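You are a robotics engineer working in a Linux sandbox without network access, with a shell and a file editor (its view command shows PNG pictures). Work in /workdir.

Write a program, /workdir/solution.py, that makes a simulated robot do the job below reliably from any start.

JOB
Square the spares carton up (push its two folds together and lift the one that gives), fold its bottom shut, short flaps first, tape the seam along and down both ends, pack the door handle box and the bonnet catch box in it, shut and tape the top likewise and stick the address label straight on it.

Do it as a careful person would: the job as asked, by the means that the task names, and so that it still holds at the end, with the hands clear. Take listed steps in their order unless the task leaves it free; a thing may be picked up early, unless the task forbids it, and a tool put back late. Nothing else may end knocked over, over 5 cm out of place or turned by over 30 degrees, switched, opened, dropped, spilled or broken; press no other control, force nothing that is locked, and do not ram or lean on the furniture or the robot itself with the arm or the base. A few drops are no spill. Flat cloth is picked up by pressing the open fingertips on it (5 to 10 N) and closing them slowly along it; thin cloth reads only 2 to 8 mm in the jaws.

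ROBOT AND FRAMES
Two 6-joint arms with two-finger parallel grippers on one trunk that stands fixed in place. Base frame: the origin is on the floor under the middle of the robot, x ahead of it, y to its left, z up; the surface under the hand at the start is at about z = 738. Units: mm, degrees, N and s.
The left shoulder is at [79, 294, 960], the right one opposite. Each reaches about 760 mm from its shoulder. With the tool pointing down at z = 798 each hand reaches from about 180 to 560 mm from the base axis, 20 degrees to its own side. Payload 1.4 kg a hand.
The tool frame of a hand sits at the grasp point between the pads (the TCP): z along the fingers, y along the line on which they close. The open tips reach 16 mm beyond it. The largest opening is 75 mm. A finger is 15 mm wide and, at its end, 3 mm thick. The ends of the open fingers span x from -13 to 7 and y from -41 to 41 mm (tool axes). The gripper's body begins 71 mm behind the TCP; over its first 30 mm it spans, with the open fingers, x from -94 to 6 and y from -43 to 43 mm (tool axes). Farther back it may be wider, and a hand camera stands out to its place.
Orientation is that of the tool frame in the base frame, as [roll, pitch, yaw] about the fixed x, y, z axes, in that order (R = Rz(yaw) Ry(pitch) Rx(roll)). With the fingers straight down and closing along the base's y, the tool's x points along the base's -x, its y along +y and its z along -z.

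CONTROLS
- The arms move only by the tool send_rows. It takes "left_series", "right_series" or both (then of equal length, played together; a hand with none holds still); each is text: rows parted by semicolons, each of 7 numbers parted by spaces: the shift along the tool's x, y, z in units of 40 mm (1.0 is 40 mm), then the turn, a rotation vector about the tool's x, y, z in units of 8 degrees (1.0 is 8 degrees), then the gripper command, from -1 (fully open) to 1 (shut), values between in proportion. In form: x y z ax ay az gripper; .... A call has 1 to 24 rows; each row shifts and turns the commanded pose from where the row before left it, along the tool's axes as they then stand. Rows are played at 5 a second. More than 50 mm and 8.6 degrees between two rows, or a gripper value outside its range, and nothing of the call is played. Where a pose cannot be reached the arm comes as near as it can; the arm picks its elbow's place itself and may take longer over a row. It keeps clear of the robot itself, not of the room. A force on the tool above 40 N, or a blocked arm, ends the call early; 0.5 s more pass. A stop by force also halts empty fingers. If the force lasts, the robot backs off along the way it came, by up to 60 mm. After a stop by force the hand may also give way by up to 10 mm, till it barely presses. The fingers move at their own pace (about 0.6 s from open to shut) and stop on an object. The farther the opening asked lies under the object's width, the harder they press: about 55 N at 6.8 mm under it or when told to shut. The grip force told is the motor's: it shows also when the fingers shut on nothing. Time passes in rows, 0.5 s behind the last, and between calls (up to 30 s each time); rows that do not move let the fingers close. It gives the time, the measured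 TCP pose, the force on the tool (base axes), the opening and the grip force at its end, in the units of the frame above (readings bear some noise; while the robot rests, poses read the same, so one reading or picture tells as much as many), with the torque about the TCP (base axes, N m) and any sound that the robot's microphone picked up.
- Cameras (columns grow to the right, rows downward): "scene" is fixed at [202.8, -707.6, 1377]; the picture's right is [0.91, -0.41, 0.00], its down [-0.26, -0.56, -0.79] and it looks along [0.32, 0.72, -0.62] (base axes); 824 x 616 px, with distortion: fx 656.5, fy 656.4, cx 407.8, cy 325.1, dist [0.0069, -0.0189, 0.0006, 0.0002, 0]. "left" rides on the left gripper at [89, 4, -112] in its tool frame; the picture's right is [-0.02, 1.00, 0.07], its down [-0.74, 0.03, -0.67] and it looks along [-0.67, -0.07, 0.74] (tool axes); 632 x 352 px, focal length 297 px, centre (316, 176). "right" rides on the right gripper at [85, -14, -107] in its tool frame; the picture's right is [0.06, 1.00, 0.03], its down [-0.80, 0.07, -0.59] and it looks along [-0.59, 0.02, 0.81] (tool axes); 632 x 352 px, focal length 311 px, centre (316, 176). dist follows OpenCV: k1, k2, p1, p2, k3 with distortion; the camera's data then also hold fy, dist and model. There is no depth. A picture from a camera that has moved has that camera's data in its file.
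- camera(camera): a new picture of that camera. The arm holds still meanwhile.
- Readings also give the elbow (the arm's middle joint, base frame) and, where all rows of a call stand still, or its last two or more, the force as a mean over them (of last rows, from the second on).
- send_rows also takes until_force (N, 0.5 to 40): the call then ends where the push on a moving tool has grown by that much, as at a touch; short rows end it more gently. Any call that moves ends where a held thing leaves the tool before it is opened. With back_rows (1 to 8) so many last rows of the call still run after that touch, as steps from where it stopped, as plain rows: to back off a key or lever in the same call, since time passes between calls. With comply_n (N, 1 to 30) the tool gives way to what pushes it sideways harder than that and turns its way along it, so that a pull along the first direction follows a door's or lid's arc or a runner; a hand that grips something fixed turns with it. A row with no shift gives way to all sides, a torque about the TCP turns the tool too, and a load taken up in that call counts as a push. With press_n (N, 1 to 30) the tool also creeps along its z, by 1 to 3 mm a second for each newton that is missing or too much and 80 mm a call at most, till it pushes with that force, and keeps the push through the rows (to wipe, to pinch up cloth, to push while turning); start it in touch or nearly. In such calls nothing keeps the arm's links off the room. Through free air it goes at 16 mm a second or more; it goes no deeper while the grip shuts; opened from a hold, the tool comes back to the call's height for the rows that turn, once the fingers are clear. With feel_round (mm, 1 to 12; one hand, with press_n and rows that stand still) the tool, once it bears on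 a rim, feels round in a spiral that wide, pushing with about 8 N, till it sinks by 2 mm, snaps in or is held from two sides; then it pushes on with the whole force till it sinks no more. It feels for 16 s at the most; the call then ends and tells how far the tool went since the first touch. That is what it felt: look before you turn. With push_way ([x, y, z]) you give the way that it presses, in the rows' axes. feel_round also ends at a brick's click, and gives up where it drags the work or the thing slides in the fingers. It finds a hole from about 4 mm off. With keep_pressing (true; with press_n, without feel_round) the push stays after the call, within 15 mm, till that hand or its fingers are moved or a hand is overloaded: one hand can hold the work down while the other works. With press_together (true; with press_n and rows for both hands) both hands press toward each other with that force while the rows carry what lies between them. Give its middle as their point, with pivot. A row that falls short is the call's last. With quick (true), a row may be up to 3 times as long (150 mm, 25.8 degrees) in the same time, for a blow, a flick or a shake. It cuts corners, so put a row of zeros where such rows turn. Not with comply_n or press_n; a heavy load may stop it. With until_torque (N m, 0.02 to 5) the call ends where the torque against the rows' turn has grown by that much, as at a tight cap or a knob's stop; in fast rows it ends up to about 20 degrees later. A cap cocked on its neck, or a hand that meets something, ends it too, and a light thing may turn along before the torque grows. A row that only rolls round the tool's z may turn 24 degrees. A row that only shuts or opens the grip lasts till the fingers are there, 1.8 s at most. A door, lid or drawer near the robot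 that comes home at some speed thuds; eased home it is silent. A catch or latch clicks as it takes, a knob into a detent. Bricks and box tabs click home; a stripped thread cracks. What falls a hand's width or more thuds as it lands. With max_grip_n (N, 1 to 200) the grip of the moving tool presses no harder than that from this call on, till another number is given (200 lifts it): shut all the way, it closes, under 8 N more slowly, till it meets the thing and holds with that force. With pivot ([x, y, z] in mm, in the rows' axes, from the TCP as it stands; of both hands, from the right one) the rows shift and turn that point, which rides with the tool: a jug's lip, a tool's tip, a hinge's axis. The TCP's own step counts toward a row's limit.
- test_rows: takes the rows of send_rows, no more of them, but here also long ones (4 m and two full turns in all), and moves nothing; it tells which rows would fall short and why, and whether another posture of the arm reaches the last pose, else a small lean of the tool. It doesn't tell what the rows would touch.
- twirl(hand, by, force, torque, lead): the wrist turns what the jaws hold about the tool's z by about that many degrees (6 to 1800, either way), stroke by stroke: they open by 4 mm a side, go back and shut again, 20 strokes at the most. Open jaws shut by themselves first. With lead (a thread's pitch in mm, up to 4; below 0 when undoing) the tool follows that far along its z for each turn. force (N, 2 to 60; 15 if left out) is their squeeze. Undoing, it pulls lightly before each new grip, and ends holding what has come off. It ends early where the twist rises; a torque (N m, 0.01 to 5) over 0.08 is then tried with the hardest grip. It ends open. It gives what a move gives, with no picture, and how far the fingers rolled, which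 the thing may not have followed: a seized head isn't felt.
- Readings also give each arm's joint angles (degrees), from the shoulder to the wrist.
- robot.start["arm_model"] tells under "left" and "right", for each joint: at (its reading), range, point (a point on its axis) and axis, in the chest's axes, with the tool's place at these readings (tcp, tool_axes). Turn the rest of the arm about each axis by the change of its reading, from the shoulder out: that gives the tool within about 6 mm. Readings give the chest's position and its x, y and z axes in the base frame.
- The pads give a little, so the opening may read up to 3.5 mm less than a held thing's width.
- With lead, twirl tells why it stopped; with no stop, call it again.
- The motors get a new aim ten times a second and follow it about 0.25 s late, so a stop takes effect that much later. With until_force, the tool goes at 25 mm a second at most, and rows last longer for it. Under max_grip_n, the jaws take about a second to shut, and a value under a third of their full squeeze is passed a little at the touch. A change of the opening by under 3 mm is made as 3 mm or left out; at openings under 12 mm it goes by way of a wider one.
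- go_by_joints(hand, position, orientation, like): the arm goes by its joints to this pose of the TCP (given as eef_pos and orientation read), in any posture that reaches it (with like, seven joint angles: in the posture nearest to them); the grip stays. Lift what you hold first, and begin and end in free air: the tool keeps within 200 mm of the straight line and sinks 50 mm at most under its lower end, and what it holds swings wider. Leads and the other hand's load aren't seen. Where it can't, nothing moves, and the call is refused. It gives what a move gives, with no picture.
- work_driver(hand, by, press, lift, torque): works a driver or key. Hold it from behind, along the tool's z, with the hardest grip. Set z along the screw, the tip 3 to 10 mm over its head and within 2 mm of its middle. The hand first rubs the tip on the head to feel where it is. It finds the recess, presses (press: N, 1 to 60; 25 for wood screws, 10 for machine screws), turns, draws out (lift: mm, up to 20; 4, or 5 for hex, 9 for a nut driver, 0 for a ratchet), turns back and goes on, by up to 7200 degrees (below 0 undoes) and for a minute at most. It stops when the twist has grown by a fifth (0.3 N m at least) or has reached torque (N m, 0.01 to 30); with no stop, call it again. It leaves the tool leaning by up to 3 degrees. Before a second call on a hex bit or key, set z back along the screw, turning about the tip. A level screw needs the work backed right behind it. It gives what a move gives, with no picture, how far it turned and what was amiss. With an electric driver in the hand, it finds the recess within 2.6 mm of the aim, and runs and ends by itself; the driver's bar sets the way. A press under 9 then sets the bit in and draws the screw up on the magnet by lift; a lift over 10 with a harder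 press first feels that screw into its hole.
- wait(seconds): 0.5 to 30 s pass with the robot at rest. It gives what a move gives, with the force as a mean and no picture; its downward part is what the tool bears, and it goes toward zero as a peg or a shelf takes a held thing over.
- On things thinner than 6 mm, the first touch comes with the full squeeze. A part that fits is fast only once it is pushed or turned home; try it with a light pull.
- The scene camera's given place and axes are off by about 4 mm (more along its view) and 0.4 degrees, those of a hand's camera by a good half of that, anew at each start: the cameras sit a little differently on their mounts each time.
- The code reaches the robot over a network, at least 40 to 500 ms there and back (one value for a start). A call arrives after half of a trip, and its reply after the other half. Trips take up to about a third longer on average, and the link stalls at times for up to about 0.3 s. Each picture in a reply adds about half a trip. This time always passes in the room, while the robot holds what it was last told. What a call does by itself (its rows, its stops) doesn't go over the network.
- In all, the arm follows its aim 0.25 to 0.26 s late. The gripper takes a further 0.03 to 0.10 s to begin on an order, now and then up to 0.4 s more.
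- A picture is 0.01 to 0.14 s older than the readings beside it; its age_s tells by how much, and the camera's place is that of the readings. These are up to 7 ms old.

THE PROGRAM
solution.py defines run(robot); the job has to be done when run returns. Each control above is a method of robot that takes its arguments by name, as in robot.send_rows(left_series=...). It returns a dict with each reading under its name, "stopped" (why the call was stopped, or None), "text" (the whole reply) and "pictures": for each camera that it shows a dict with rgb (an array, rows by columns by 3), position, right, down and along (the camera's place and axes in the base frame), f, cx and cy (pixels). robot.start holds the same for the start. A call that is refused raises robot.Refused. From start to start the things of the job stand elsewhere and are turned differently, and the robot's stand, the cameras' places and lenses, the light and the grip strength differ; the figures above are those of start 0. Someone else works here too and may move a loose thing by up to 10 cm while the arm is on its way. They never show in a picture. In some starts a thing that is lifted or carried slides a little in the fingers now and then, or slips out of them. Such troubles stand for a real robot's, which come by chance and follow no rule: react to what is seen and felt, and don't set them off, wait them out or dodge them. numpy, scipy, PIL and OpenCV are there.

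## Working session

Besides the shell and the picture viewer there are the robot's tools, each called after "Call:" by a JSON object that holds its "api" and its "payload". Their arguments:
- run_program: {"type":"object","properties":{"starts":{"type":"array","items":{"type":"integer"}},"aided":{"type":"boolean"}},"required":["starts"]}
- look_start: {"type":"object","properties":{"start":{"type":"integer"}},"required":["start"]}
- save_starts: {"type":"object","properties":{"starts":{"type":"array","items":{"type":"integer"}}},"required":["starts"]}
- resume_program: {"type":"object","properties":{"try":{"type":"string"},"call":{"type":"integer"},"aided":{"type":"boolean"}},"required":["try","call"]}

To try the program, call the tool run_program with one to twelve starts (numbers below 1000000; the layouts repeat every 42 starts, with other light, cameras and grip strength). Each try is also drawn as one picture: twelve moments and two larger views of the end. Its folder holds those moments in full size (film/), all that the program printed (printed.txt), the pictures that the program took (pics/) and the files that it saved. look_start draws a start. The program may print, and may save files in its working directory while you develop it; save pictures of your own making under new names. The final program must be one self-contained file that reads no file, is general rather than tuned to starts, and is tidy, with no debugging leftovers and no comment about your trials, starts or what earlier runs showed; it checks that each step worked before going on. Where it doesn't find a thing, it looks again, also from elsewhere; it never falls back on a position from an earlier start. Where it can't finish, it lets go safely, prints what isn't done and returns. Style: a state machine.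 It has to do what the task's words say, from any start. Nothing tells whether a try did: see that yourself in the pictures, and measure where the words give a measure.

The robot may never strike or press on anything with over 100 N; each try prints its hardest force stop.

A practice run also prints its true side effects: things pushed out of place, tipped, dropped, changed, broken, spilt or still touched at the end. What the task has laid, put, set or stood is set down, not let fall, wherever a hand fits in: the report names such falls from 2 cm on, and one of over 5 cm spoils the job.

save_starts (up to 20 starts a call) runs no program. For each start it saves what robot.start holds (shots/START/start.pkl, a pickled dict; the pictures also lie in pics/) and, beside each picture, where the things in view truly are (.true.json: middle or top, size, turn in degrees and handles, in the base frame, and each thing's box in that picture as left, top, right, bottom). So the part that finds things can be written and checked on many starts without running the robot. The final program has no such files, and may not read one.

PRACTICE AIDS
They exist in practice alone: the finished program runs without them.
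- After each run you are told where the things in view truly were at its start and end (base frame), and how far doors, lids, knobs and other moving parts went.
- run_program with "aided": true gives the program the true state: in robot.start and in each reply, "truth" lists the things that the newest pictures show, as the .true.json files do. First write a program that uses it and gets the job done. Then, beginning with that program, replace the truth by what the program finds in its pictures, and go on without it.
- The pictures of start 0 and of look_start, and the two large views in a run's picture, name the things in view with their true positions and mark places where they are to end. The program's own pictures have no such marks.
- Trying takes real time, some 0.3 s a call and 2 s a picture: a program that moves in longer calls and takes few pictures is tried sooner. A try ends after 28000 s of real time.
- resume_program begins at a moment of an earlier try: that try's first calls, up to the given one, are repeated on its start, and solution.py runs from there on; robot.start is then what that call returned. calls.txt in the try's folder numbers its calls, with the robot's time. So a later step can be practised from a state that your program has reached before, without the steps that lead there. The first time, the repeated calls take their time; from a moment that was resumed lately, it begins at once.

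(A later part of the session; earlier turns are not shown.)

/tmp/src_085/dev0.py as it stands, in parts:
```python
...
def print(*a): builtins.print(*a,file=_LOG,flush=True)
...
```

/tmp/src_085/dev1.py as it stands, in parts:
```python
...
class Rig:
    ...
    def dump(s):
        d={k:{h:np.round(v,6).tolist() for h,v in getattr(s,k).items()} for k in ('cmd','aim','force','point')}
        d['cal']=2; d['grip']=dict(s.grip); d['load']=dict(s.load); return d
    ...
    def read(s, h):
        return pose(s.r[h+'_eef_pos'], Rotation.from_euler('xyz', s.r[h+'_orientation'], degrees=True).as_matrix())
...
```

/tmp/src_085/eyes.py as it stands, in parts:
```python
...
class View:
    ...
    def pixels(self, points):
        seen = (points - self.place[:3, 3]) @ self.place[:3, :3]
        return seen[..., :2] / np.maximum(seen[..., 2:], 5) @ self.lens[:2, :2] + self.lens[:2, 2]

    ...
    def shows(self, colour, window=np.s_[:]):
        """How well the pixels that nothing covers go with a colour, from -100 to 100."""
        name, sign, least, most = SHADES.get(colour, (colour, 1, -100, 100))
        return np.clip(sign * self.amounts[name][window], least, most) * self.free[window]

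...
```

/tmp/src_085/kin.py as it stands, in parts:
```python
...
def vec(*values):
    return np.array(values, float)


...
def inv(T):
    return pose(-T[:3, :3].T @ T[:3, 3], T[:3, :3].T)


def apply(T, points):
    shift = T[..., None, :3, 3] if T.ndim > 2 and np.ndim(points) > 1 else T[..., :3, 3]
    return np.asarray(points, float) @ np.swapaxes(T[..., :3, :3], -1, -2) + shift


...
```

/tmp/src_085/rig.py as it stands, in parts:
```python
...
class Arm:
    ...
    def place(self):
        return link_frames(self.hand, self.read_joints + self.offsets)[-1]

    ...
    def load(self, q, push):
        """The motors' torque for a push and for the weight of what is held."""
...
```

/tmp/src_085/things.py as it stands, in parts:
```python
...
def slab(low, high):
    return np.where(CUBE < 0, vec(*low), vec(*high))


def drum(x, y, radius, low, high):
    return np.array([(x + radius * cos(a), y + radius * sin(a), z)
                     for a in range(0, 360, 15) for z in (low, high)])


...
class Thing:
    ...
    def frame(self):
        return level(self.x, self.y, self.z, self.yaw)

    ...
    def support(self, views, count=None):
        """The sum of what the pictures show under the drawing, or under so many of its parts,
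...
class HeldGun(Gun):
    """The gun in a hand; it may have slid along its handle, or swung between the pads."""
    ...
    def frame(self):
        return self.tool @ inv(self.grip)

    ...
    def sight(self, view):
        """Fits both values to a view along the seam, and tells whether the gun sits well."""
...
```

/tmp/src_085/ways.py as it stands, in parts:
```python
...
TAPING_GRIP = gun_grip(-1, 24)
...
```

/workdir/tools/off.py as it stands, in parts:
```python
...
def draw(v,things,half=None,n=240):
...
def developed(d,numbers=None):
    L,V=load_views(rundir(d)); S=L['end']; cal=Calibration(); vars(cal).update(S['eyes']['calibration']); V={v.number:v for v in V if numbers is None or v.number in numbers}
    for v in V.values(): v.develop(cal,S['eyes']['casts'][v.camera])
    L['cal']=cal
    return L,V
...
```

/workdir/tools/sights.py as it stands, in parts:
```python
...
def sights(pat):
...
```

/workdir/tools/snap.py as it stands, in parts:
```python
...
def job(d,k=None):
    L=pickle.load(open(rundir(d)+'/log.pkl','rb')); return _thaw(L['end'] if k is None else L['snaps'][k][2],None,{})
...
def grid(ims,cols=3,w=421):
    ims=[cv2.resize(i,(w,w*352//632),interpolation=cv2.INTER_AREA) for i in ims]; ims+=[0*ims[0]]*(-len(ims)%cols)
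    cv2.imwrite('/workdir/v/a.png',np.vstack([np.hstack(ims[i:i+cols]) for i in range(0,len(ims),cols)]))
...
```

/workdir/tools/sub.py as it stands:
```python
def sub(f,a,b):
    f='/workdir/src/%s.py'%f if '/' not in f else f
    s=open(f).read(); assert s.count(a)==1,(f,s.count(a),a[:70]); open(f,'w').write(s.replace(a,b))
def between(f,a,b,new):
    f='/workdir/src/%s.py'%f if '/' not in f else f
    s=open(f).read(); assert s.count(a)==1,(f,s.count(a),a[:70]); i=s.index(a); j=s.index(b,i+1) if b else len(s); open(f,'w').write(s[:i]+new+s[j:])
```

```bash
cd /workdir && sed -n '/^27 recover/,$p' runs/085_start192/out.txt | grep -v "NOT FOUND" | cut -c1-130 | grep -v "see carton\|see addr" | head -50; echo =====;  sed -n '/^24 tape/,$p' runs/085_start194/out.txt | grep -v "NOT FOUND" | cut -c1-130 | head -40
```

```text
27 recover t1564 cpu174
  see tape g #151 (402 -497 112) err [-3 18 14] -21.1 tilt 175 0.57
  see tape g #151 (407 -493 131) err [ 3 21 14] -1.9 tilt 175 0.40 lie 180
  see tape g #153 (402 -498 111) err [-2 20 14] -21.5 tilt 175 0.57
  see tape g #153 (406 -499 130) err [ 3 19 14] -1.5 tilt 175 0.36 lie 180
28 fetch_gun t1646 cpu195
  see tape g #157 (398 -510 131) err [-2 15 13] -0.4 tilt 176 0.19 lie 180
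  see tape g #158 (398 -514 130) err [ 2 15 15] -1.2 tilt 174 0.31 lie 180
  see tape g #159 (431 -534 39) err [10 -7 14] -0.6 tilt 176 0.25 lie 180
  see tape g #161 (429 -531 40) err [11 -5 13] 0.2 tilt 176 0.24 lie 180
  see tape g #163 (428 -531 41) err [10 -5 12] 0.5 tilt 176 0.23 lie 180
29 fetch_gun t1710 cpu208
  see tape g #164 (424 -531 38) err [ 9 -7 13] -0.8 tilt 176 0.22 lie 180
  see tape g #165 (425 -529 38) err [13 -8 15] -1.4 tilt 174 0.36 lie 180
  see tape g #166 (419 -576 41) err [2 6 0] 2.1  0.67
  see tape g #166 (494 -527 30) err [78 55  0] -8.7  0.44 lie 90
  see tape g #166 (379 -709 -95) err [ -37 -127    0] 45.8  0.37 lie -90
  see tape g #168 (418 -576 40) err [2 6 0] 0.7  0.62
  see tape g #168 (488 -520 51) err [71 62  0] 11.9  0.43 lie -90
  see tape g #170 (419 -575 40) err [2 7 0] 0.8  0.62
  see tape g #170 (487 -524 50) err [71 58  0] 10.7  0.41 lie -90
30 fetch_gun t1780 cpu221
  see tape g #171 (418 -576 40) err [2 6 0] 1.3  0.67
  see tape g #172 (418 -576 40) err [2 6 0] 0.5  0.73
31 recover t1813 cpu224
32 check_tape t1837 cpu232
  tape #178 [20. 17. 16. 14. 15.] top min 22 nan 0 [26. 25. 21. 20. 20.]
33 take_gun t1850 cpu238
  see tape g #182 (416 -580 42) err [1 5 0] 1.7  0.67
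  see tape g #183 (416 -580 41) err [1 6 0] 0.8  0.62
34 tape t1914 cpu246
  sight #186 slid -1 swung 0.7 support 1876
  ! 1955.0 heard: rip
  ! 1958.3 heard: rip
  ! 1959.5 heard: rip
  ! 1968.5 heard: rip
  ! 1971.3 heard: rip
  ! 1972.5 heard: rip
  ! 1980.5 heard: rip
  ! 1981.7 heard: rip
  ! 1982.9 heard: rip
  ! 1984.3 heard: rip
  ! 1985.7 heard: rip
  ! 1987.1 heard: rip
  ! 2003.0 heard: rip
  ! 2005.0 heard: rip
  ! 2006.4 heard: snap, rip, snap
35 check_tape t2039 cpu253
  tape #191 [13. 15. 16. 17. 17.] top min 26 nan 0 [49. 25. 22. 21. 19.]
36 make_way t2063 cpu257
=====
24 tape t1451 cpu166
  see carton #132 (412 -99 -44) err [-3 -1  3] -1.0 skew 92/92 rblf 87/89 51/53 90/90 54/53 0.85
  sight #133 slid -3 swung 1.9 support 1232
  ! 1491.9 heard: rip
  ! 1492.9 heard: rip
  ! 1496.0 heard: rip
  ! 1500.1 heard: rip
  ! 1503.1 heard: rip
  ! 1504.9 heard: rip
  ! 1507.2 heard: rip
  ! 1515.6 heard: rip
  ! 1516.8 heard: rip
  ! 1518.0 heard: rip
  ! 1519.5 heard: rip
  ! 1520.9 heard: rip
  ! 1522.3 heard: rip
  ! 1538.5 heard: rip
  ! 1540.5 heard: rip
  ! 1541.9 heard: snap, rip, snap, rip, snap
tape: stopped in row 23 (right hand): the held thing left the tool; the commanded pose is now the measured one
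25 recover t1566 cpu171
  see tape g #134 (539 -515 30) err [3 4 0] 1.6  0.79
  see tape g #136 (539 -515 30) err [3 4 0] 1.6  0.75
  see tape g #138 (540 -515 30) err [3 4 0] 1.5  0.81
  see tape g #138 (547 -535 32) err [ 10 -16   0] 4.0  0.27 lie 90
  see carton #141 (414 -100 -44) err [-1 -2  3] -0.6 skew 93/92 rblf 114/90 114/90 114/90 114/90 0.90
  see carton #141 (483 -105 -41) err [ 68  -7 -11] 2.6 skew 150/92 rblf 0/90 0/90 0/90 0/90 0.71
26 fetch_gun t1616 cpu186
  see tape g #142 (539 -514 30) err [2 5 0] 1.5  0.74
  see tape g #143 (539 -514 30) err [2 5 0] 1.8  0.74
27 recover t1650 cpu189
  see carton #146 (414 -100 -45) err [-2 -3  3] -1.4 skew 94/92 rblf 114/90 102/90 105/90 105/90 0.92
  see carton #146 (475 -117 -50) err [ 59 -19 -46] -6.5 skew 2/92 rblf 0/90 0/90 0/90 0/90 0.60
28 check_tape t1670 cpu193
  see carton #149 (414 -101 -45) err [-2 -3  3] -1.3 skew 94/92 rblf 114/90 114/90 114/90 114/90 0.92
  tape #151 [21. 20. 22. 24. 25.] top min 41 nan 0 [30. 31. 28. 27. 26.]
29 make_way t1688 cpu196
  see addres #152 (532 127 -84) err [ 1 -3  0] -0.5  0.64
30 peel t1696 cpu198
  see addres #153 (532 126 -84) err [ 1 -4  0] -0.6  0.65
```

```bash
cd /workdir && sed -n '/^25 recover/,$p' runs/085_start171/out.txt | grep -v "NOT FOUND" | grep -v "see carton" | cut -c1-150 | head -40; sed -n 175,300p src/things.py
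```

```text
25 recover t1214 cpu137
  see tape g #129 (472 -554 23) err [5 3 0] 2.1  0.55
  see tape g #131 (471 -554 23) err [4 3 0] 2.0  0.52
  see tape g #133 (471 -555 23) err [4 2 0] 1.6  0.60
26 fetch_gun t1275 cpu151
  see tape g #137 (471 -555 23) err [4 3 0] 2.0  0.67
  see tape g #138 (471 -555 23) err [4 2 0] 1.6  0.74
27 recover t1316 cpu154
28 check_tape t1342 cpu160
29 take_gun t1355 cpu163
  see tape g #145 (477 -556 32) err [3 4 0] 1.6  0.58
  see tape g #146 (478 -557 31) err [4 4 0] 0.9  0.51
30 tape t1388 cpu165
  sight #149 slid 34 swung 2.2 support 1692
tape: the tape gun has shifted in the jaws
31 recover t1421 cpu171
recover: stopped in row 4 (right hand): the held thing left the tool; the commanded pose is now the measured one
32 recover t1439 cpu172
  see tape g #150 (512 -543 37) err [4 6 0] 1.6  0.71
  see tape g #150 (575 -478 54) err [68 71  0] 19.2  0.55 lie -90
  see tape g #152 (511 -544 37) err [3 5 0] 1.5  0.63
  see tape g #154 (511 -544 36) err [4 5 0] 1.3  0.75
33 fetch_gun t1500 cpu187
  see tape g #158 (511 -543 37) err [3 5 0] 1.8  0.56
  see tape g #159 (511 -544 37) err [3 5 0] 2.0  0.68
34 recover t1537 cpu190
35 check_tape t1562 cpu195
36 take_gun t1575 cpu199
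  see tape g #166 (494 -541 36) err [3 4 0] 1.8  0.63
  see tape g #167 (496 -541 35) err [4 4 0] 1.1  0.58
37 tape t1608 cpu201
  sight #170 slid 34 swung 3.1 support 1611
tape: the tape gun has shifted in the jaws
38 recover t1640 cpu206
Not done: tape the bottom; pack the door handle box; pack the bonnet catch box; fold the top; tape the top; stick the label on straight; put the tape 
peak MB 400

    @property
    def size(self):
        return self.length * vec(1, *([np.mean(self.proportions)] * 2 if self.lie else self.proportions))

    @property
    def girth(self):
        return self.size[1]

    def hooks(self, away):
        """Where a fingertip can draw it from about the side given, and how hard it presses."""
        face = np.sign(away) * np.eye(3)[np.abs(away).argmax()]
        return [(face * (self.size / 2 + 20) + Z * self.size[2], 2.5)]

    def parts(self):
        body = slab((-.5, -.5, 0), (.5, .5, 1)) * self.size, "some " + self.colour
        band = slab((-.48, -.42, 1), (.48, -.02, 1)) * self.size, "any"
        return [body] if self.lie else [body, band]

    def search(self, views, reach, others=()):
        def merit(frame):
            self.put(frame)
            return self.support(views)[0]

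        super().search(views, reach, others)
        self.put(max([self.frame @ level(x, y, 0, yaw) for x in (-15, 0, 15)
                      for y in range(-49, 50, 7) for yaw in (0, 180)], key=merit))


class Feeder(Thing):
    """The feeder with the label, whose free end points along -y."""

    name, size, sure = "address label", (120, 118, 75), 0.35
    label_end, loaded = vec(0, -83, 75), True

    def blocks(self):
        return super().blocks() + [block(self.frame, (-38, -83, 0), (38, 0, 75))] * self.loaded

    def parts(self):
        return [(slab((-59, -51, 0), (59, 58, 73)), "dark"),
                (slab((-38, -83, 75), (38, 31, 75)), "pale")]


class Label(Thing):
    """The address label where it lies on the carton."""

    name = "label"

    def parts(self):
        return [(slab((-65, -42, 0), (65, 42, 0)), "card"), (slab((-57, -38, 0), (57, 38, 0)), "no card")]


class Leaflet(Thing):
    """A printed board that leans back; it is found from the places of spots on it."""

    name, size = "leaflet", (420, 193, 265)
    board = pose((0, -96, 0), rot(X, 60))

    def __init__(self, spots, bench):
        super().__init__()
        heights = spots[:, 2] - np.c_[spots[:, :2], np.ones(len(spots))] @ bench.plane
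        raised = (heights > 25) & (heights < 280) & (gaps_to_blocks((spots, 15), bench.beyond()) > 0)
        spots, heights, most = spots[raised], heights[raised], 0
        for yaw in range(-180, 0):
            along, depth, _ = (spots @ rot(Z, yaw)).T
            depth = depth - heights * cos(60) / sin(60) + 96
            agree = np.abs(depth - depth[:, None]) < 6
            if agree.sum(1).max(initial=0) > most:
                on = agree[agree.sum(1).argmax()]
                middle = np.percentile(along[on], (1, 99)).mean() + 6, depth[on].mean(), 0
                self.put(bench.at(*(rot(Z, yaw) @ middle)[:2], yaw))
                most = on.sum()
        if most < 30:
            raise Trouble("the leaflet was not found")

    def parts(self):
        return [(apply(self.board, slab((-210, 0, 0), (210, 305, 0))), "pale")]

    def blocks(self):
        return [block(self.frame @ self.board, (-215, 0, -20), (215, 310, 5)),
                block(self.frame, (-215, -80, 0), (215, 100, 40))]


class Gun(Thing):
    """The tape gun on its plate: x runs along the handle to the nose, the roll lies toward y."""

    name, size = "tape gun", (307, 125, 58)
    weight, balance, point, girth = 4.5, vec(10, 0, 29), vec(129, -50, 29), 22
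    stand_off = 30
    lies = {0: (0, 29), 180: (3.5, 28), 90: (7, 56), -90: (22, 55)}     # its slope, and the hub's height

    @property
    def sure(self):
        return 0.12 if self.lie == 180 else 0.25

    @property
    def rolled(self):
        """From the gun on its plate to the gun as it lies."""
        slope, height = self.lies[self.lie]
        return pose((26, 7, height), rot(Y, -slope) @ rot(X, self.lie)) @ pose((-26, -7, -29))

    def hooks(self, away):
        """Behind the handle's end, behind the roll, or behind the boss of its hub."""
        hub, handle = vec(26, 7, 55), apply(self.rolled, (-130, -17, 29)) + vec(0, 32 * np.sign(away[1]), 13)
        return [(handle, 2.5)] * bool(abs(away[1]) > 0.6) + [(hub + 74 * away, 3.5), (hub + 24 * away, 7)]

    def parts(self, roll="some card"):
        parts = [(slab((-153, -27, 18), (-33, -7, 42)), "bluish"), (drum(26, 7, 54, 5, 53), roll)]
        if self.lie % 180:
            parts.append((np.vstack([drum(132, -50, 12, 5, 53), drum(60, 45, 3, 5, 53)]), roll))
        else:
            face = 29 + 25 * cos(self.lie)
            parts += [(drum(26, 7, 38, face, face), "any"), (drum(26, 7, 36, face, face), "bluish")]
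        if self.lie == 180:
            parts.append((np.array([(-45, -33, 0), (-45, 23, 0), (62, 23, 0), (138, -55, 0)]), "grey"))
        rolled = self.rolled
        return [(apply(rolled, corners), colour) for corners, colour in parts]

    def sketch(self):
        return self.parts("card")

    def is_in(self, views):
        """Both handle and head have to show, for neither alone tells how the gun is turned."""
        handle, whole = [np.array([self.support([view], count) for view in views]) for count in (1, None)]
        return super().is_in(views) and max(handle @ (1, -0.1)) > 40 and max((whole - handle) @ (1, -0.03)) > 100
```

```bash
cd /workdir && cat tools/snap.py; cat c.sh
```

```text
"""J=job('059',k): the Job of a snapshot (k=None: end), offline"""
import sys,pickle,glob,os,time
exec(open('/workdir/tools/off.py').read())
for _n in ('ways','job'): exec(compile(open('/workdir/src/%s.py'%_n).read(),'/workdir/src/%s.py'%_n,'exec'))
_h=open('/workdir/src/hooks.py').read(); exec(_h[_h.index('def _thaw'):_h.index('class _Rec')])
def job(d,k=None):
    L=pickle.load(open(rundir(d)+'/log.pkl','rb')); return _thaw(L['end'] if k is None else L['snaps'][k][2],None,{})
def why(J,hand,T,blocks,opening=0,held=()):
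    q,m=J.arms[hand].solve(T); b=arm_balls(hand,q,opening,held); g=np.array([gaps_to_blocks(b,[k]) for k in blocks+TRUNK])[:,1:-4]; i,j=np.unravel_index(g.argmin(),g.shape)
    return 'q %s margin %.0f gap %.0f block %d/%d ball %d'%(q.round(),m,g.min(),i,len(blocks),j+1)
def trace(d,k,t0,t1,frame='frame',least=0):
    """tips in the carton frame of snapshot k, with true wall/flap angles"""
    J=job(d,k); L=pickle.load(open(rundir(d)+'/log.pkl','rb')); C=getattr(J.carton,frame) if isinstance(frame,str) else frame
    for n,kw,r in L['calls']:
        H=[h for h in HANDS if h+'_series' in kw]
        if t0<=r.get('clock',0)<=t1 and H and max(np.linalg.norm(r[h+'_force']) for h in H)>least:
            for h in H: J.arms[h].read(r)
            print(r['clock'],*['%s%d %s F%s'%(h[0],kw[h+'_series'].count(';')+1,apply(inv(C)@J.arms[h].place,J.arms[h].point).round().astype(int),(vec(*r[h+'_force'])@C[:3,:3]).round().astype(int)) for h in H],' '.join('%s%.0f'%(''.join(w[0] for w in t['name'].split()[2:4]),t['now']) for t in r.get('truth') or [] if 'now' in t and abs(t['now'])>2 and 'back wall' not in t['name'] and 'right wall' not in t['name'] and not (J.carton.lower and 'bottom' in t['name'])),r.get('heard') or '',tipped(r,C))
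def grid(ims,cols=3,w=421):
    ims=[cv2.resize(i,(w,w*352//632),interpolation=cv2.INTER_AREA) for i in ims]; ims+=[0*ims[0]]*(-len(ims)%cols)
    cv2.imwrite('/workdir/v/a.png',np.vstack([np.hstack(ims[i:i+cols]) for i in range(0,len(ims),cols)]))
def seen(d,nos,things=()): return [draw(v,things) for v in developed(d+'$',nos)[1].values()]
np.set_printoptions(precision=1,suppress=True,linewidth=170)
def tipped(r,C):
    for t in r.get('truth') or []:
        if t['name'].endswith(' wall'):
            w=-unit(t['axis'])@C[:3,:3]; return 'T%s'%np.degrees(np.arcsin(w[:2]*np.sign(w[2]))).round().astype(int) if .5<abs(w[2])<.9993 else ''
    return ''
def spans(state,pat='06[1-9]*'):
    for d in sorted(glob.glob('/workdir/runs/'+pat)):
        try: S=pickle.load(open(d+'/log.pkl','rb'))['snaps']
        except Exception: continue
        for k,s in enumerate(S[:-1]):
            if s[0]==state: yield d.split('/')[-1]+'$',k,s[1],S[k+1][1]
def best(J,hand,make,options,room,show=True,**k):
    O=list(itertools.product(*options)); W=np.array([poses_of(make(*o)) for o in O]); r=J.rig.rate(hand,W,room,**k); o=r.argmax()
    each=[J.rig.rate(hand,T[None,None],room,**k)[0] for T in W[o]]; i=int(np.argmin(each))
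    if show: print(hand,O[o],'room %.0f at %d:'%(r[o],i),why(J,hand,W[o][i],room,k.get('opening',0)))
    return W[o]
def cmds(d,k,h):
    L=pickle.load(open(rundir(d)+'/log.pkl','rb')); J=job(d,k); T=J.arms[h].command; t0=L['snaps'][k][1]
    for n,kw,r in L['calls']:
        if r.get('clock',0)>t0+.01 and n=='go_by_joints' and kw['hand']==h: T=pose(kw['position'],Rotation.from_euler('xyz',kw['orientation'],degrees=True).as_matrix())
        if r.get('clock',0)>t0+.01 and h+'_series' in kw:
            for row in kw[h+'_series'].split(';'):
                v=np.array(row.split(),float); T=T@pose(v[:3]*40,from_rotvec(v[3:6]*8))
            J.arms[h].read(r); yield r,T,J.arms[h].reading
def history(d,word):
    L=pickle.load(open(rundir(d)+'/log.pkl','rb')); last={}
    for n,kw,r in L['calls']:
        for t in r.get('truth') or []:
            if word in t['name']:
                p=np.array(t['centre'] if 'centre' in t else t['center'])
                if t['name'] not in last or np.linalg.norm(p-last[t['name']])>3: last[t['name']]=p; print(r['clock'],t['name'],p.round(),t.get('turn'),[h for h in HANDS if h+'_series' in kw])
# sh c.sh SLICE [name-part] [run]: calls of the last run
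d=$(ls -d runs/${3}* | tail -1); python3 - $d "$@" <<'P'
import pickle,sys
L=pickle.load(open(sys.argv[1]+'/log.pkl','rb')); C=list(enumerate(L['calls']))
s=sys.argv[2]
if s[0]=='t': a,b=map(float,s[1:].split(':')); C=[c for c in C if a<=c[1][2].get('clock',-1)<=b]
else: C=eval('C['+s+']')
R=lambda v:' '.join('%.0f'%x for x in v)
for i,(n,k,r) in C:
    H=[h for h in('left','right') if h+'_series' in k]
    print(i+1,n[:4],r.get('clock',''),*['%s%d (%s) F(%s) w%s g%.0f'%(h[0],k[h+'_series'].count(';')+1,R(r[h+'_eef_pos']),R(r[h+'_force']),r[h+'_width'],r[h+'_grasp_force']) for h in H],r.get('heard') or '',(r.get('stopped') or '')[:50],*['| %s %s %s %s'%(R(t['centre']),t.get('yaw',''),t.get('tilt',''),t.get('now','')) for t in r.get('truth') or [] if len(sys.argv)>3 and sys.argv[3] and sys.argv[3] in t['name']])
P
```

```bash
cd /workdir && sed -n 300,345p src/things.py; cat > /tmp/a.py <<'E'
exec(open('/workdir/tools/snap.py').read())
d='085_start171'
ims=[]
for n,k in ((118,21),(149,31),(170,38)):
    L,V=developed(d+'$',[n]); v=V[n]; J=job(d+'$',k); arm=J.arms['right']
    h=HeldGun(arm.place,TAPING_GRIP); ims.append(draw(v,[h]))
    # truth
    cl=L['snaps'][k][1]
    for nme,kw,r in L['calls']:
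        if cl-40<r.get('clock',0)<=cl:
            for t in r.get('truth') or []:
                if 'gun' in t['name']:
                    arm.read(r); print(r['clock'],apply(inv(arm.place@inv(TAPING_GRIP))@J.gauge,vec(*t['centre'])).round(),r['right_width'])
    print()
grid(ims,2,632)
E
python3 /tmp/a.py
```

```text
    def bounds(self):
        return [((-154, -28, 0), (0, -6, 44)), ((-30, -48, 0), (82, 62, 58)), ((82, -63, 0), (154, 20, 58))]

    def blocks(self):
        return [block(self.frame @ self.rolled, *corners) for corners in self.bounds()]

    def outline(self):
        return apply(self.rolled, super().outline())

    def balls(self):
        balls = np.array([(26 + 30 * cos(a), 7 + 30 * sin(a), 29, 30) for a in range(0, 360, 60)]
                         + [(141, -50, 15, 15), (141, -50, 43, 15), (110, -15, 29, 29)]
                         + [(x, -17, 29, 17) for x in (-60, -100, -140)])
        return np.c_[apply(self.rolled, balls[:, :3]), balls[:, 3]]


class HeldGun(Gun):
    """The gun in a hand; it may have slid along its handle, or swung between the pads."""

    def __init__(self, tool, grip):
        super().__init__()
        self.tool, self.first_grip, self.slid, self.swung = tool, grip, 0.0, 0.0

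    @property
    def grip(self):
        return pose(self.slid * X) @ self.first_grip @ pose(R=rot(Y, self.swung))

    @property
    def frame(self):
        return self.tool @ inv(self.grip)

    def parts(self):
        return [(slab((91, -50, -5), (166, -50, 63)), "no warm"),
                (np.vstack([drum(132, -50, 10, 5, 53), drum(101, -40, 12, 5, 53)]), "some warm")]

    def sight(self, view):
        """Fits both values to a view along the seam, and tells whether the gun sits well."""
        def merit(name, value):
            setattr(self, name, value)
            return self.support([view])[0]

        for _ in range(2):
            self.swung = max(np.arange(-20, 20, 0.3), key=partial(merit, "swung"))
            self.slid = max(np.arange(-35, 35.0), key=partial(merit, "slid"))
        return self.support([view])[0] > 200 and abs(self.slid) < 22 and abs(self.swung) < 9
1063.2 [-4.  1. 31.] 47.8
1064.2 [-5.  1. 31.] 47.8
1065.5 [-5.  1. 31.] 21.8
1066.5 [-5.  1. 31.] 21.8
1069.1 [-6.  3. 30.] 21.8
1070.4 [-6.  3. 30.] 21.8
1074.1 [-7.  3. 30.] 21.8
1075.4 [-7.  3. 30.] 21.8
1077.2 [-7.  3. 30.] 21.8
1083.4 [-7.  3. 30.] 21.8
1087.0 [-7.  3. 30.] 21.8
1088.6 [-7.  3. 29.] 21.8
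1094.4 [-11.  -6.  28.] 21.8
1097.6 [-13.  -5.  24.] 21.8
1098.7 [-13.  -5.  24.] 21.8
1100.0 [-13.  -5.  24.] 21.8
1101.9 [-13.  -5.  24.] 21.8

1380.9 [-5. -1. 29.] 47.8
1381.9 [-4. -1. 31.] 47.8
1383.2 [-4.  1. 33.] 21.8
1384.2 [-4.  1. 33.] 21.8
1386.8 [-4.  2. 32.] 21.8
1388.2 [-4.  2. 32.] 21.8
1391.6 [-4.  3. 32.] 21.8
1393.0 [-4.  3. 32.] 21.8
1394.8 [-4.  3. 32.] 21.8
1401.9 [-4.  3. 32.] 21.8
1405.6 [-4.  3. 32.] 21.8
1407.2 [-5.  3. 31.] 21.8
1413.0 [-9. -6. 29.] 21.8
1416.3 [-11.  -6.  24.] 21.8
1417.3 [-11.  -6.  25.] 21.8
1418.6 [-11.  -6.  25.] 21.8
1420.6 [-11.  -6.  25.] 21.8

1600.4 [-3.  1. 28.] 47.8
1601.5 [-4.  1. 29.] 47.8
1602.9 [-5.  1. 31.] 21.8
1603.9 [-5.  1. 31.] 21.8
1606.5 [-5.  2. 29.] 21.8
1607.8 [-5.  2. 29.] 21.8
1611.5 [-5.  2. 29.] 21.8
1612.8 [-5.  2. 29.] 21.8
1614.6 [-5.  2. 29.] 21.8
1621.0 [-5.  2. 29.] 21.8
1624.7 [-5.  2. 29.] 21.8
1626.3 [-5.  3. 29.] 21.8
1632.1 [-10.  -5.  26.] 21.8
1635.1 [-15.  -5.  21.] 21.8
1636.2 [-15.  -5.  21.] 21.8
1637.5 [-15.  -5.  21.] 21.8
1639.5 [-15.  -5.  21.] 21.8
```

View /workdir/v/a.png

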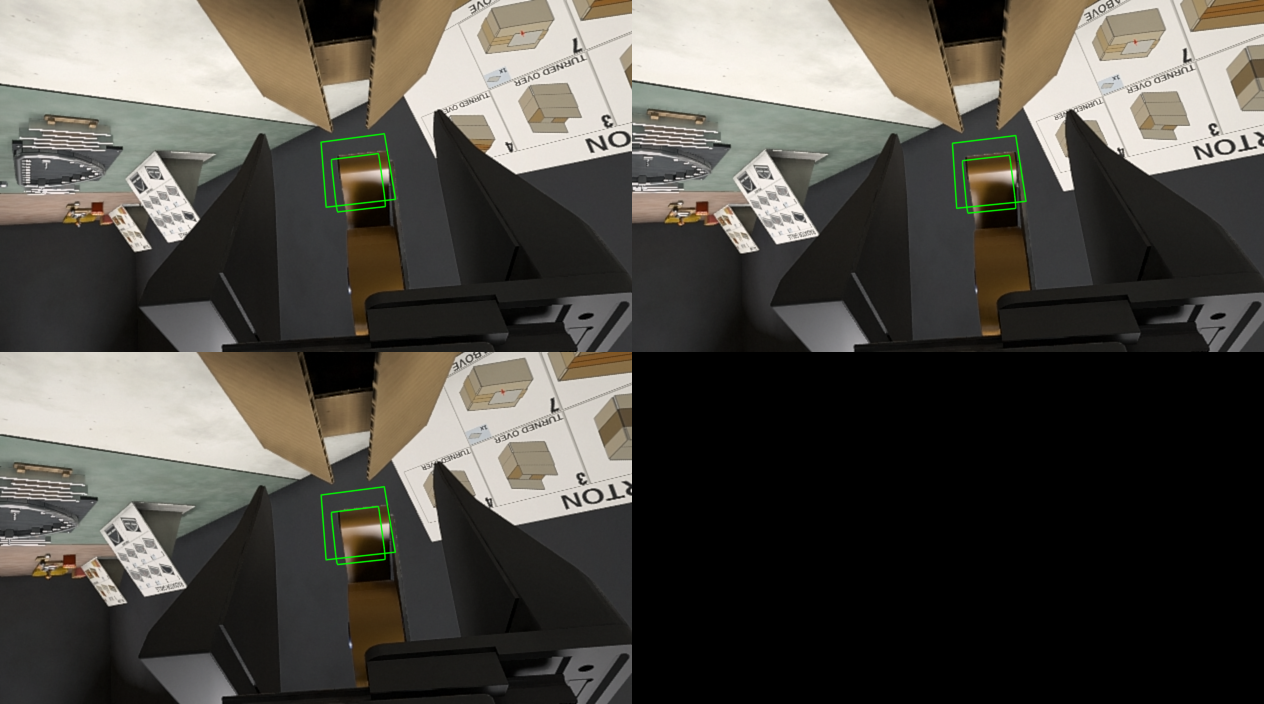

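```bash
cd /workdir && cat tools/sights.py; grep -n "def shows" -B32 -A32 src/eyes.py; sed -n 78,99p src/things.py
```

```text
"""collects all sightings of the held gun: S=[(name,view,tool,grip)]"""
exec(open('/workdir/tools/snap.py').read())
import re
def sights(pat):
    S=[]
    for d,k,t0,t1 in spans('tape',pat):
        T=open(rundir(d)+'/out.txt').read(); m=re.search(r'\n%d tape[^\n]*\n(?:  [^\n]*\n)*?  sight #(\d+)'%k,T)
        if not m: continue
        J=job(d,k); L,V=developed(d,[int(m[1])]); v=list(V.values())[0]
        S.append((d[:-1].replace('_start','/')+':%d'%k,v,link_frames('right',v.joints['right']+J.arms['right'].offsets)[-1],J.arms['right'].grip,J.eyes.casts['left'] if hasattr(J.eyes,'casts') else None))
    return S
69-                depth = self.depths(centre)
70-                if depth > 2 * radius:
71-                    size = (1.2 * radius + 5) * self.lens[0, 0] / depth
72-                    cv2.circle(mask, self.pixels(centre).astype(int).tolist(), int(size), 1, -1)
73-        return mask > 0
74-
75-    def tints(self):
76-        """Brightness, and the logarithms of red over green and of green over blue."""
77-        rgb = cv2.GaussianBlur(self.rgb.astype(np.float32), (0, 0), 0.7) + 8
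78-        return rgb.mean(2), -np.diff(np.log(rgb))
79-
80-    def develop(self, calibration, cast):
81-        """Places the picture in the room and rates each pixel, from -100 to 100, by colours."""
82-        self.place = calibration.place_of(self)
83-        self.free = ~self.robot_mask(calibration.offsets) & self.rgb.any(2)
84-        bright, tints = self.tints()
85-        red, yellow = np.moveaxis(tints - cast, -1, 0)
86-        lit = np.clip((bright - 22) / 12, 0, 1)
87-        shade = np.log(bright + 10)
88-        total, share = [cv2.blur(np.float32(image * self.free), (41, 41)) for image in (shade, 1)]
89-        dark = (total / np.maximum(share, 1e-3) - shade) / 0.2
90-        redness = lit * (red - 0.8 * np.maximum(yellow, 0)) / 0.1 - np.interp(bright, (45, 75), (4.4, 2.4))
91-        brown, blue = lit * (0.5 * red + 0.87 * yellow), lit * (-0.8 * red - 0.6 * yellow)
92-        amounts = {"card": np.minimum(brown / 0.065 - 2, -redness),
93-                   "warm": np.minimum(red / 0.05 - 4, (135 - bright) / 20),
94-                   "red": redness, "blue": blue / 0.1 - 2.2,
95-                   "bluish": np.maximum(blue / 0.04 - 3.5, np.interp(bright, (180, 220), (-1, -0.1))),
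96-                   "ink": lit * np.minimum(yellow - 0.1, 0.15 * yellow - red) / 0.04,
97-                   "dark": dark}
98-        amounts["grey"] = np.clip(-np.maximum(amounts["card"], amounts["bluish"]), -1, 0.2)
99-        self.amounts = {name: np.int8(100 * np.clip(amount, -1, 1)) for name, amount in amounts.items()}
100-
101:    def shows(self, colour, window=np.s_[:]):
102-        """How well the pixels that nothing covers go with a colour, from -100 to 100."""
103-        name, sign, least, most = SHADES.get(colour, (colour, 1, -100, 100))
104-        return np.clip(sign * self.amounts[name][window], least, most) * self.free[window]
105-
106-    @cached_property
107-    def slopes(self):
108-        """How fast the logarithm of the brightness changes across and down the picture."""
109-        return np.dstack(np.gradient(np.log(self.tints()[0] + 10))[::-1]) * self.free[..., None]
110-
111-    def without(self, things):
112-        """A copy of the picture in which some things are blanked out."""
113-        mask, view = np.zeros(self.free.shape, np.uint8), copy.copy(self)
114-        for thing in things:
115-            for corners, _ in thing.parts():
116-                corners = apply(thing.frame, corners)
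117-                if self.depths(corners).min() > 10:
118-                    paint(mask, self.pixels(corners))
119-        view.free = self.free & (cv2.dilate(mask, np.ones((5, 5))) == 0)
120-        return view
121-
122-    def sample(self, image, points):
123-        """The values of an image at a grid of points of the room; zero outside the picture."""
124-        return cv2.remap(image.astype(np.float32), self.pixels(points).astype(np.float32), None,
125-                         cv2.INTER_LINEAR)
126-
127-
128-def colour_cast(views):
129-    """The tint that a camera gives to grey."""
130-    tints = np.vstack([tints[(bright > 80) & (bright < 235)][::7]
131-                       for bright, tints in map(View.tints, views)])
132-    cast = np.zeros(2, np.float32)
133-    for radius in (0.3, 0.15, 0.08):

    def support(self, views, count=None):
        """The sum of what the pictures show under the drawing, or under so many of its parts,
        and the area of it in view."""
        frame = self.frame
        parts = [(apply(frame, corners), colour) for corners, colour in self.parts()[:count]]
        colours = sorted({colour for _, colour in parts})
        total = area = 0
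        for view in views:
            pixels = [view.pixels(corners) for corners, _ in parts]
            low, high = [np.clip(end, 0, view.free.shape[::-1]).astype(int)
                         for end in (np.vstack(pixels).min(0), np.vstack(pixels).max(0) + 2)]
            if np.any(high <= low) or min(view.depths(c).min() for c, _ in parts) < 10:
                continue
            window = np.s_[low[1]:high[1], low[0]:high[0]]
            drawing = np.zeros((high - low)[::-1], np.uint8)
            for corners, (_, colour) in zip(pixels, parts):
                paint(drawing, corners - low, colours.index(colour) + 1)
            for number, colour in enumerate(colours, 1):
                total += view.shows(colour, window)[drawing == number].sum() / 100
            area += np.count_nonzero(drawing * view.free[window])
        return total, area
```

```bash
cd /workdir && grep -n "SHADES =" -A6 src/eyes.py; cat > /tmp/a.py <<'E'
exec(open('/workdir/tools/sights.py').read())
S=sights('07[5-9]*')+sights('08[05]*')
out=[]
for n,v,tool,grip,_ in S:
    out.append((n,{k:w for k,w in vars(v).items()},tool,grip))
pickle.dump(out,open('/tmp/sights.pkl','wb')); print(len(out))
E
time python3 /tmp/a.py 2>&1 | tail -5; ls -la /tmp/sights.pkl
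```

```text
13:SHADES = {"pale": ("dark", -1, -100, 100), "any": ("dark", 0, 0, 0),
14-          "no card": ("card", -1, -100, 100), "no warm": ("warm", -1, -100, 0),
15-          **{"some " + name: (name, 1, -25, 100) for name in ("red", "blue", "warm", "card")}}
16-
17-
18-def small_move(values):
19-    return pose(values[:3], from_rotvec(values[3:]))
115
-rw-r--r-- 1 agent agent 307533634 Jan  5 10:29 /tmp/sights.pkl
real	3m52.051s
user	3m37.759s
sys	0m10.621s
```

```bash
cd /workdir && cat > /tmp/a.py <<'E'
exec(open('/workdir/tools/snap.py').read())
S=pickle.load(open('/tmp/sights.pkl','rb'))
class H2(HeldGun):
    def parts(self):
        return [(slab((91, -50, -5), (166, -50, 63)), "no warm"),
                (np.vstack([drum(132, -50, 10, 5, 53), drum(26, 7, 54, 5, 53)]), "some warm")]
R=[]
for n,d,tool,grip in S:
    v=object.__new__(View); vars(v).update(d); r=[]
    for C in (HeldGun,H2):
        h=C(tool,grip); h.sight(v); r+=[h.slid,h.swung,h.support([v])[0]]
    R.append(r)
    if abs(r[0]-r[3])>3 or abs(r[1]-r[4])>1 or abs(r[3])>12 or r[5]<600: print(n,np.round(r,1))
R=np.array(R); print(np.median(R,0),np.percentile(R,10,0),np.percentile(R,90,0),np.median(R[:,3:]-R[:,:3],0))
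E
time python3 /tmp/a.py 2>&1 | tail -50
```

```text
075/18:26 [  -2.     1.  1615.6  -35.     1.  3201.8]
076/25:9 [  34.     1.3 1434.6   -6.     1.6 3704.9]
078/12:10 [   2.    -0.2  936.8  -31.    -0.5 2956.7]
078/16:20 [  34.     4.3 1233.     2.     4.6 2566.4]
080/138:10 [  34.    -4.1 1214.6  -32.    -3.2 2689.4]
080/138:14 [  34.    -3.2 1119.6  -31.    -2.3 2546.7]
080/160:25 [  34.    -0.5 1425.7   -7.    -0.5 3924.4]
085/171:20 [  34.     3.7 1775.3   -1.     2.5 3791.8]
085/171:30 [  34.     2.2 1695.    -2.     1.6 3760.6]
085/171:37 [  34.     3.1 1611.5    1.     2.8 3507.5]
085/190:10 [   3.    -0.8 2126.5   -4.    -0.8 4057.8]
085/190:22 [ -12.   -17.6  186.    34.    19.9 -615.2]
085/190:26 [   4.    -0.5 2112.4   -1.    -0.5 3934.6]
[   1.     0.7 1566.5    0.     0.7 3484.5] [  -2.    -1.4 1164.1   -3.    -1.3 2551.7] [   4.     2.2 1985.7    2.     2.5 4164.6] [  -1.     0.  1822.1]
real	0m46.513s
user	0m46.486s
sys	0m0.208s
```

```bash
cd /workdir && cat > /tmp/a.py <<'E'
exec(open('/workdir/tools/snap.py').read())
S=pickle.load(open('/tmp/sights.pkl','rb'))
class H2(HeldGun):
    def parts(self):
        return [(slab((91, -50, -5), (166, -50, 63)), "no warm"),
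                (np.vstack([drum(132, -50, 10, 5, 53), drum(26, 7, 54, 5, 53)]), "some warm")]
ims=[]
for n,d,tool,grip in S:
    if n in('075/18:26','078/12:10','080/138:10'):
        v=object.__new__(View); vars(v).update(d); h=H2(tool,grip); h.sight(v); h.slid=0; ims+=[draw(v,[h]),np.dstack([np.uint8(v.shows('warm').astype(int)+100)]*3)]
        print(n,[int(setattr(h,'slid',s) or h.support([v])[0]) for s in range(-35,36,5)])
grid(ims[::2]+ims[1::2],3,421)
E
time python3 /tmp/a.py 2>&1 | tail -50
```

```text
075/18:26 [3201, 3185, 3148, 3024, 2908, 2891, 2933, 2863, 2626, 2324, 2004, 1673, 1518, 1361, 1218]
078/12:10 [2932, 2951, 2887, 2730, 2586, 2553, 2634, 2757, 2617, 2305, 1926, 1713, 1784, 1993, 2092]
080/138:10 [2681, 2674, 2584, 2476, 2381, 2390, 2469, 2485, 2219, 1908, 1570, 1588, 1749, 1871, 1874]
real	0m1.337s
user	0m1.255s
sys	0m0.241s
```

View /workdir/v/a.png

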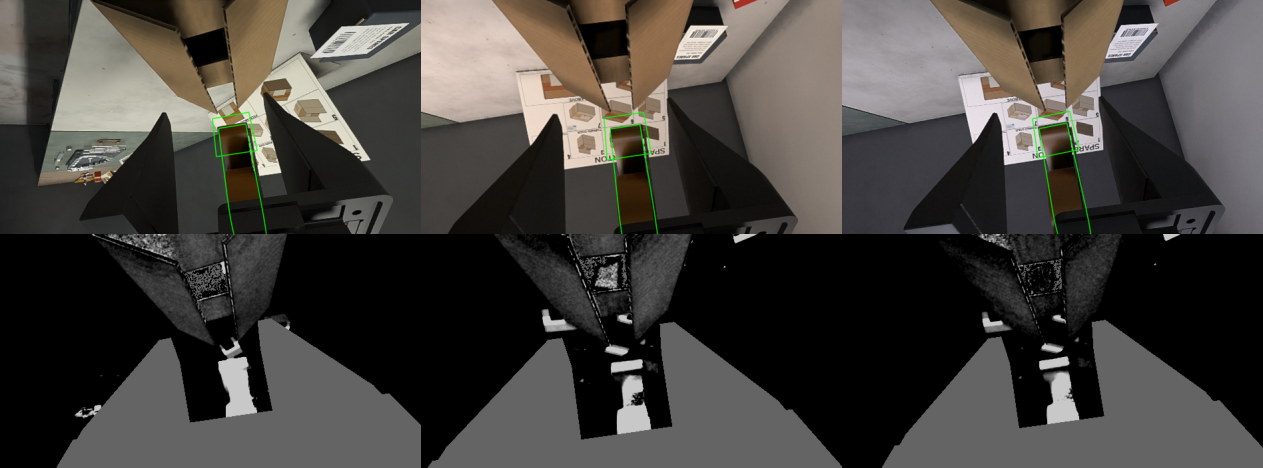

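```bash
cd /workdir && cat > /tmp/a.py <<'E'
exec(open('/workdir/tools/snap.py').read())
S=pickle.load(open('/tmp/sights.pkl','rb'))
class H2(HeldGun):
    def parts(self):
        return [(slab((91, -50, -5), (160, -50, 63)), "no warm"),
                (np.vstack([drum(132, -50, 10, 5, 53), drum(26, 7, 54, 5, 53)]), "some warm"),
                (slab((133, -50, 5), (142, -50, 53)), "warm")]
sl=np.arange(-40,41,2); P=[]
for n,d,tool,grip in S:
    v=object.__new__(View); vars(v).update(d); h=H2(tool,grip); h.sight(v); p=[]
    for C in (HeldGun,H2):
        g=C(tool,grip); g.swung=h.swung; p.append([setattr(g,'slid',s) or g.support([v])[0] for s in sl])
    P.append(p)
P=np.array(P); pickle.dump((P,[s[0] for s in S]),open('/tmp/P.pkl','wb'))
for m in (0,1):
  for lim in (20,26):
    for pr in (0,5,10):
      r=[]
      for true in (0,12,-12):
        ok=np.abs(sl+true)<=lim; b=sl[ok][(P[:,m,ok]-pr*np.abs(sl+true)[ok]).argmax(1)]
        r.append((int((np.abs(b)>8).sum()),float(np.median(b))))
      print(m,lim,pr,r)
E
time python3 /tmp/a.py 2>&1 | tail -50
```

```text
0 20 0 [(1, 0.0), (1, 0.0), (7, 2.0)]
0 20 5 [(0, 0.0), (1, 0.0), (6, 2.0)]
0 20 10 [(0, 0.0), (1, 0.0), (7, 2.0)]
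0 26 0 [(2, 0.0), (1, 0.0), (28, 2.0)]
0 26 5 [(0, 0.0), (1, 0.0), (14, 2.0)]
0 26 10 [(0, 0.0), (1, 0.0), (10, 2.0)]
1 20 0 [(1, 0.0), (3, 0.0), (1, 0.0)]
1 20 5 [(0, 0.0), (2, 0.0), (1, 0.0)]
1 20 10 [(0, 0.0), (2, 0.0), (1, 0.0)]
1 26 0 [(2, 0.0), (4, 0.0), (1, 0.0)]
1 26 5 [(0, 0.0), (2, 0.0), (1, 0.0)]
1 26 10 [(0, 0.0), (2, 0.0), (1, 0.0)]
real	0m29.172s
user	0m29.183s
sys	0m0.168s
```

```bash
cd /workdir && cat > /tmp/e.py <<'E'
exec(open('/workdir/tools/sub.py').read())
between('things','''        return [(slab((91, -50, -5), (166, -50, 63)), "no warm"),''','''    def sight(self''','''        return [(slab((91, -50, -5), (160, -50, 63)), "no warm"),
                (np.vstack([drum(132, -50, 10, 5, 53), drum(26, 7, 54, 5, 53)]), "some warm"),
                (slab((133, -50, 5), (142, -50, 53)), "warm")]

''')
sub('things','''            return self.support([view])[0]

        for _ in range(2):''','''            return self.support([view])[0] - 5 * abs(value)

        for _ in range(2):''')
sub('things','np.arange(-35, 35.0)','np.arange(-26, 27.0)')
sub('things','[0] > 200 and abs(self.slid)','[0] > 700 and abs(self.slid)')
E
python3 /tmp/e.py; cat > /tmp/a.py <<'E'
exec(open('/workdir/tools/snap.py').read())
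S=pickle.load(open('/tmp/sights.pkl','rb'))
R=[]
for n,d,tool,grip in S:
    v=object.__new__(View); vars(v).update(d); h=HeldGun(tool,grip); ok=h.sight(v); r=[h.slid,h.swung,h.support([v])[0]]
    R.append(r)
    if not ok or abs(r[0])>6 or r[2]<2000 or abs(r[1])>5: print(n,np.round(r,1),ok)
R=np.array(R); print(np.median(R,0),np.percentile(R,10,0),np.percentile(R,90,0))
E
python3 /tmp/a.py
```

```text
085/190:22 [   0.    19.9 -876.8] False
[   0.     0.7 3482. ] [  -3.    -1.3 2530.5] [   2.     2.5 4164.3]
```

```bash
cd /workdir && cat > /tmp/a.py <<'E'
exec(open('/workdir/tools/snap.py').read())
d='085_start173$'
ims=[]
for k,nos in ((18,[120,122,124]),(19,[128,130,132]),(20,[133,135,137])):
    J=job(d,k); L,V=developed(d,nos)
    for v in V.values():
        im=draw(v,[]); c=v.pixels(J.gun.middle).astype(int); x,y=np.clip(c-(126,70),0,(632-252,352-140)); ims.append(cv2.resize(im[y:y+140,x:x+252],(632,352),interpolation=cv2.INTER_CUBIC))
    print(k,J.gun.lie,J.gun.frame[:3,3],J.gun.yaw)
grid(ims,3,421)
for n,kw,r in L['calls']:
    if 985<r.get('clock',0)<1150 and n=='send_rows':
        for t in r.get('truth') or []:
            if 'gun' in t['name']: print(r['clock'],{k:v for k,v in t.items() if k in('centre','yaw','tilt','foot_top_z')},np.round(r['right_eef_pos']))
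E
python3 /tmp/a.py | awk '{k=$2$3$4$5$6; if(k!=p)print; p=k}'
```

```text
18 -90 [ 410.3 -441.   734. ] 12.371539337660664
19 -90 [ 415.7 -512.2  734. ] -19.88633843474478
20 -90 [ 385.5 -592.9  733.9] -20.591167657827047
989.5 {'centre': [568.0, -382.0, 913.0], 'yaw': 15.0, 'tilt': 59, 'foot_top_z': [756.0, 1070.0]} [ 511. -412. 1023.]
991.2 {'centre': [411.0, -440.0, 782.0], 'yaw': 10.0, 'tilt': 90, 'foot_top_z': [645.0, 919.0]} [ 503. -422. 1010.]
1054.0 {'centre': [421.0, -500.0, 785.0], 'yaw': -21.0, 'tilt': 90, 'foot_top_z': [658.0, 912.0]} [ 454. -486.  848.]
1054.8 {'centre': [419.0, -506.0, 785.0], 'yaw': -21.0, 'tilt': 90, 'foot_top_z': [658.0, 912.0]} [ 452. -493.  849.]
1057.5 {'centre': [418.0, -506.0, 784.0], 'yaw': -21.0, 'tilt': 90, 'foot_top_z': [655.0, 914.0]} [ 451. -491.  876.]
1098.1 {'centre': [394.0, -582.0, 784.0], 'yaw': -21.0, 'tilt': 90, 'foot_top_z': [655.0, 914.0]} [ 428. -572.  849.]
1099.0 {'centre': [394.0, -583.0, 785.0], 'yaw': -22.0, 'tilt': 89, 'foot_top_z': [655.0, 915.0]} [ 427. -574.  850.]
1099.8 {'centre': [392.0, -588.0, 784.0], 'yaw': -22.0, 'tilt': 90, 'foot_top_z': [654.0, 915.0]} [ 424. -578.  850.]
1101.9 {'centre': [389.0, -587.0, 782.0], 'yaw': -21.0, 'tilt': 90, 'foot_top_z': [644.0, 920.0]} [ 423. -575.  876.]
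1141.7 {'centre': [366.0, -655.0, 784.0], 'yaw': -33.0, 'tilt': 90, 'foot_top_z': [653.0, 915.0]} [ 398. -652.  851.]
1142.5 {'centre': [365.0, -657.0, 785.0], 'yaw': -34.0, 'tilt': 88, 'foot_top_z': [653.0, 917.0]} [ 395. -656.  853.]
1143.3 {'centre': [364.0, -658.0, 785.0], 'yaw': -35.0, 'tilt': 87, 'foot_top_z': [652.0, 918.0]} [ 394. -657.  853.]
1145.4 {'centre': [360.0, -653.0, 779.0], 'yaw': -33.0, 'tilt': 90, 'foot_top_z': [635.0, 924.0]} [ 393. -654.  878.]
```

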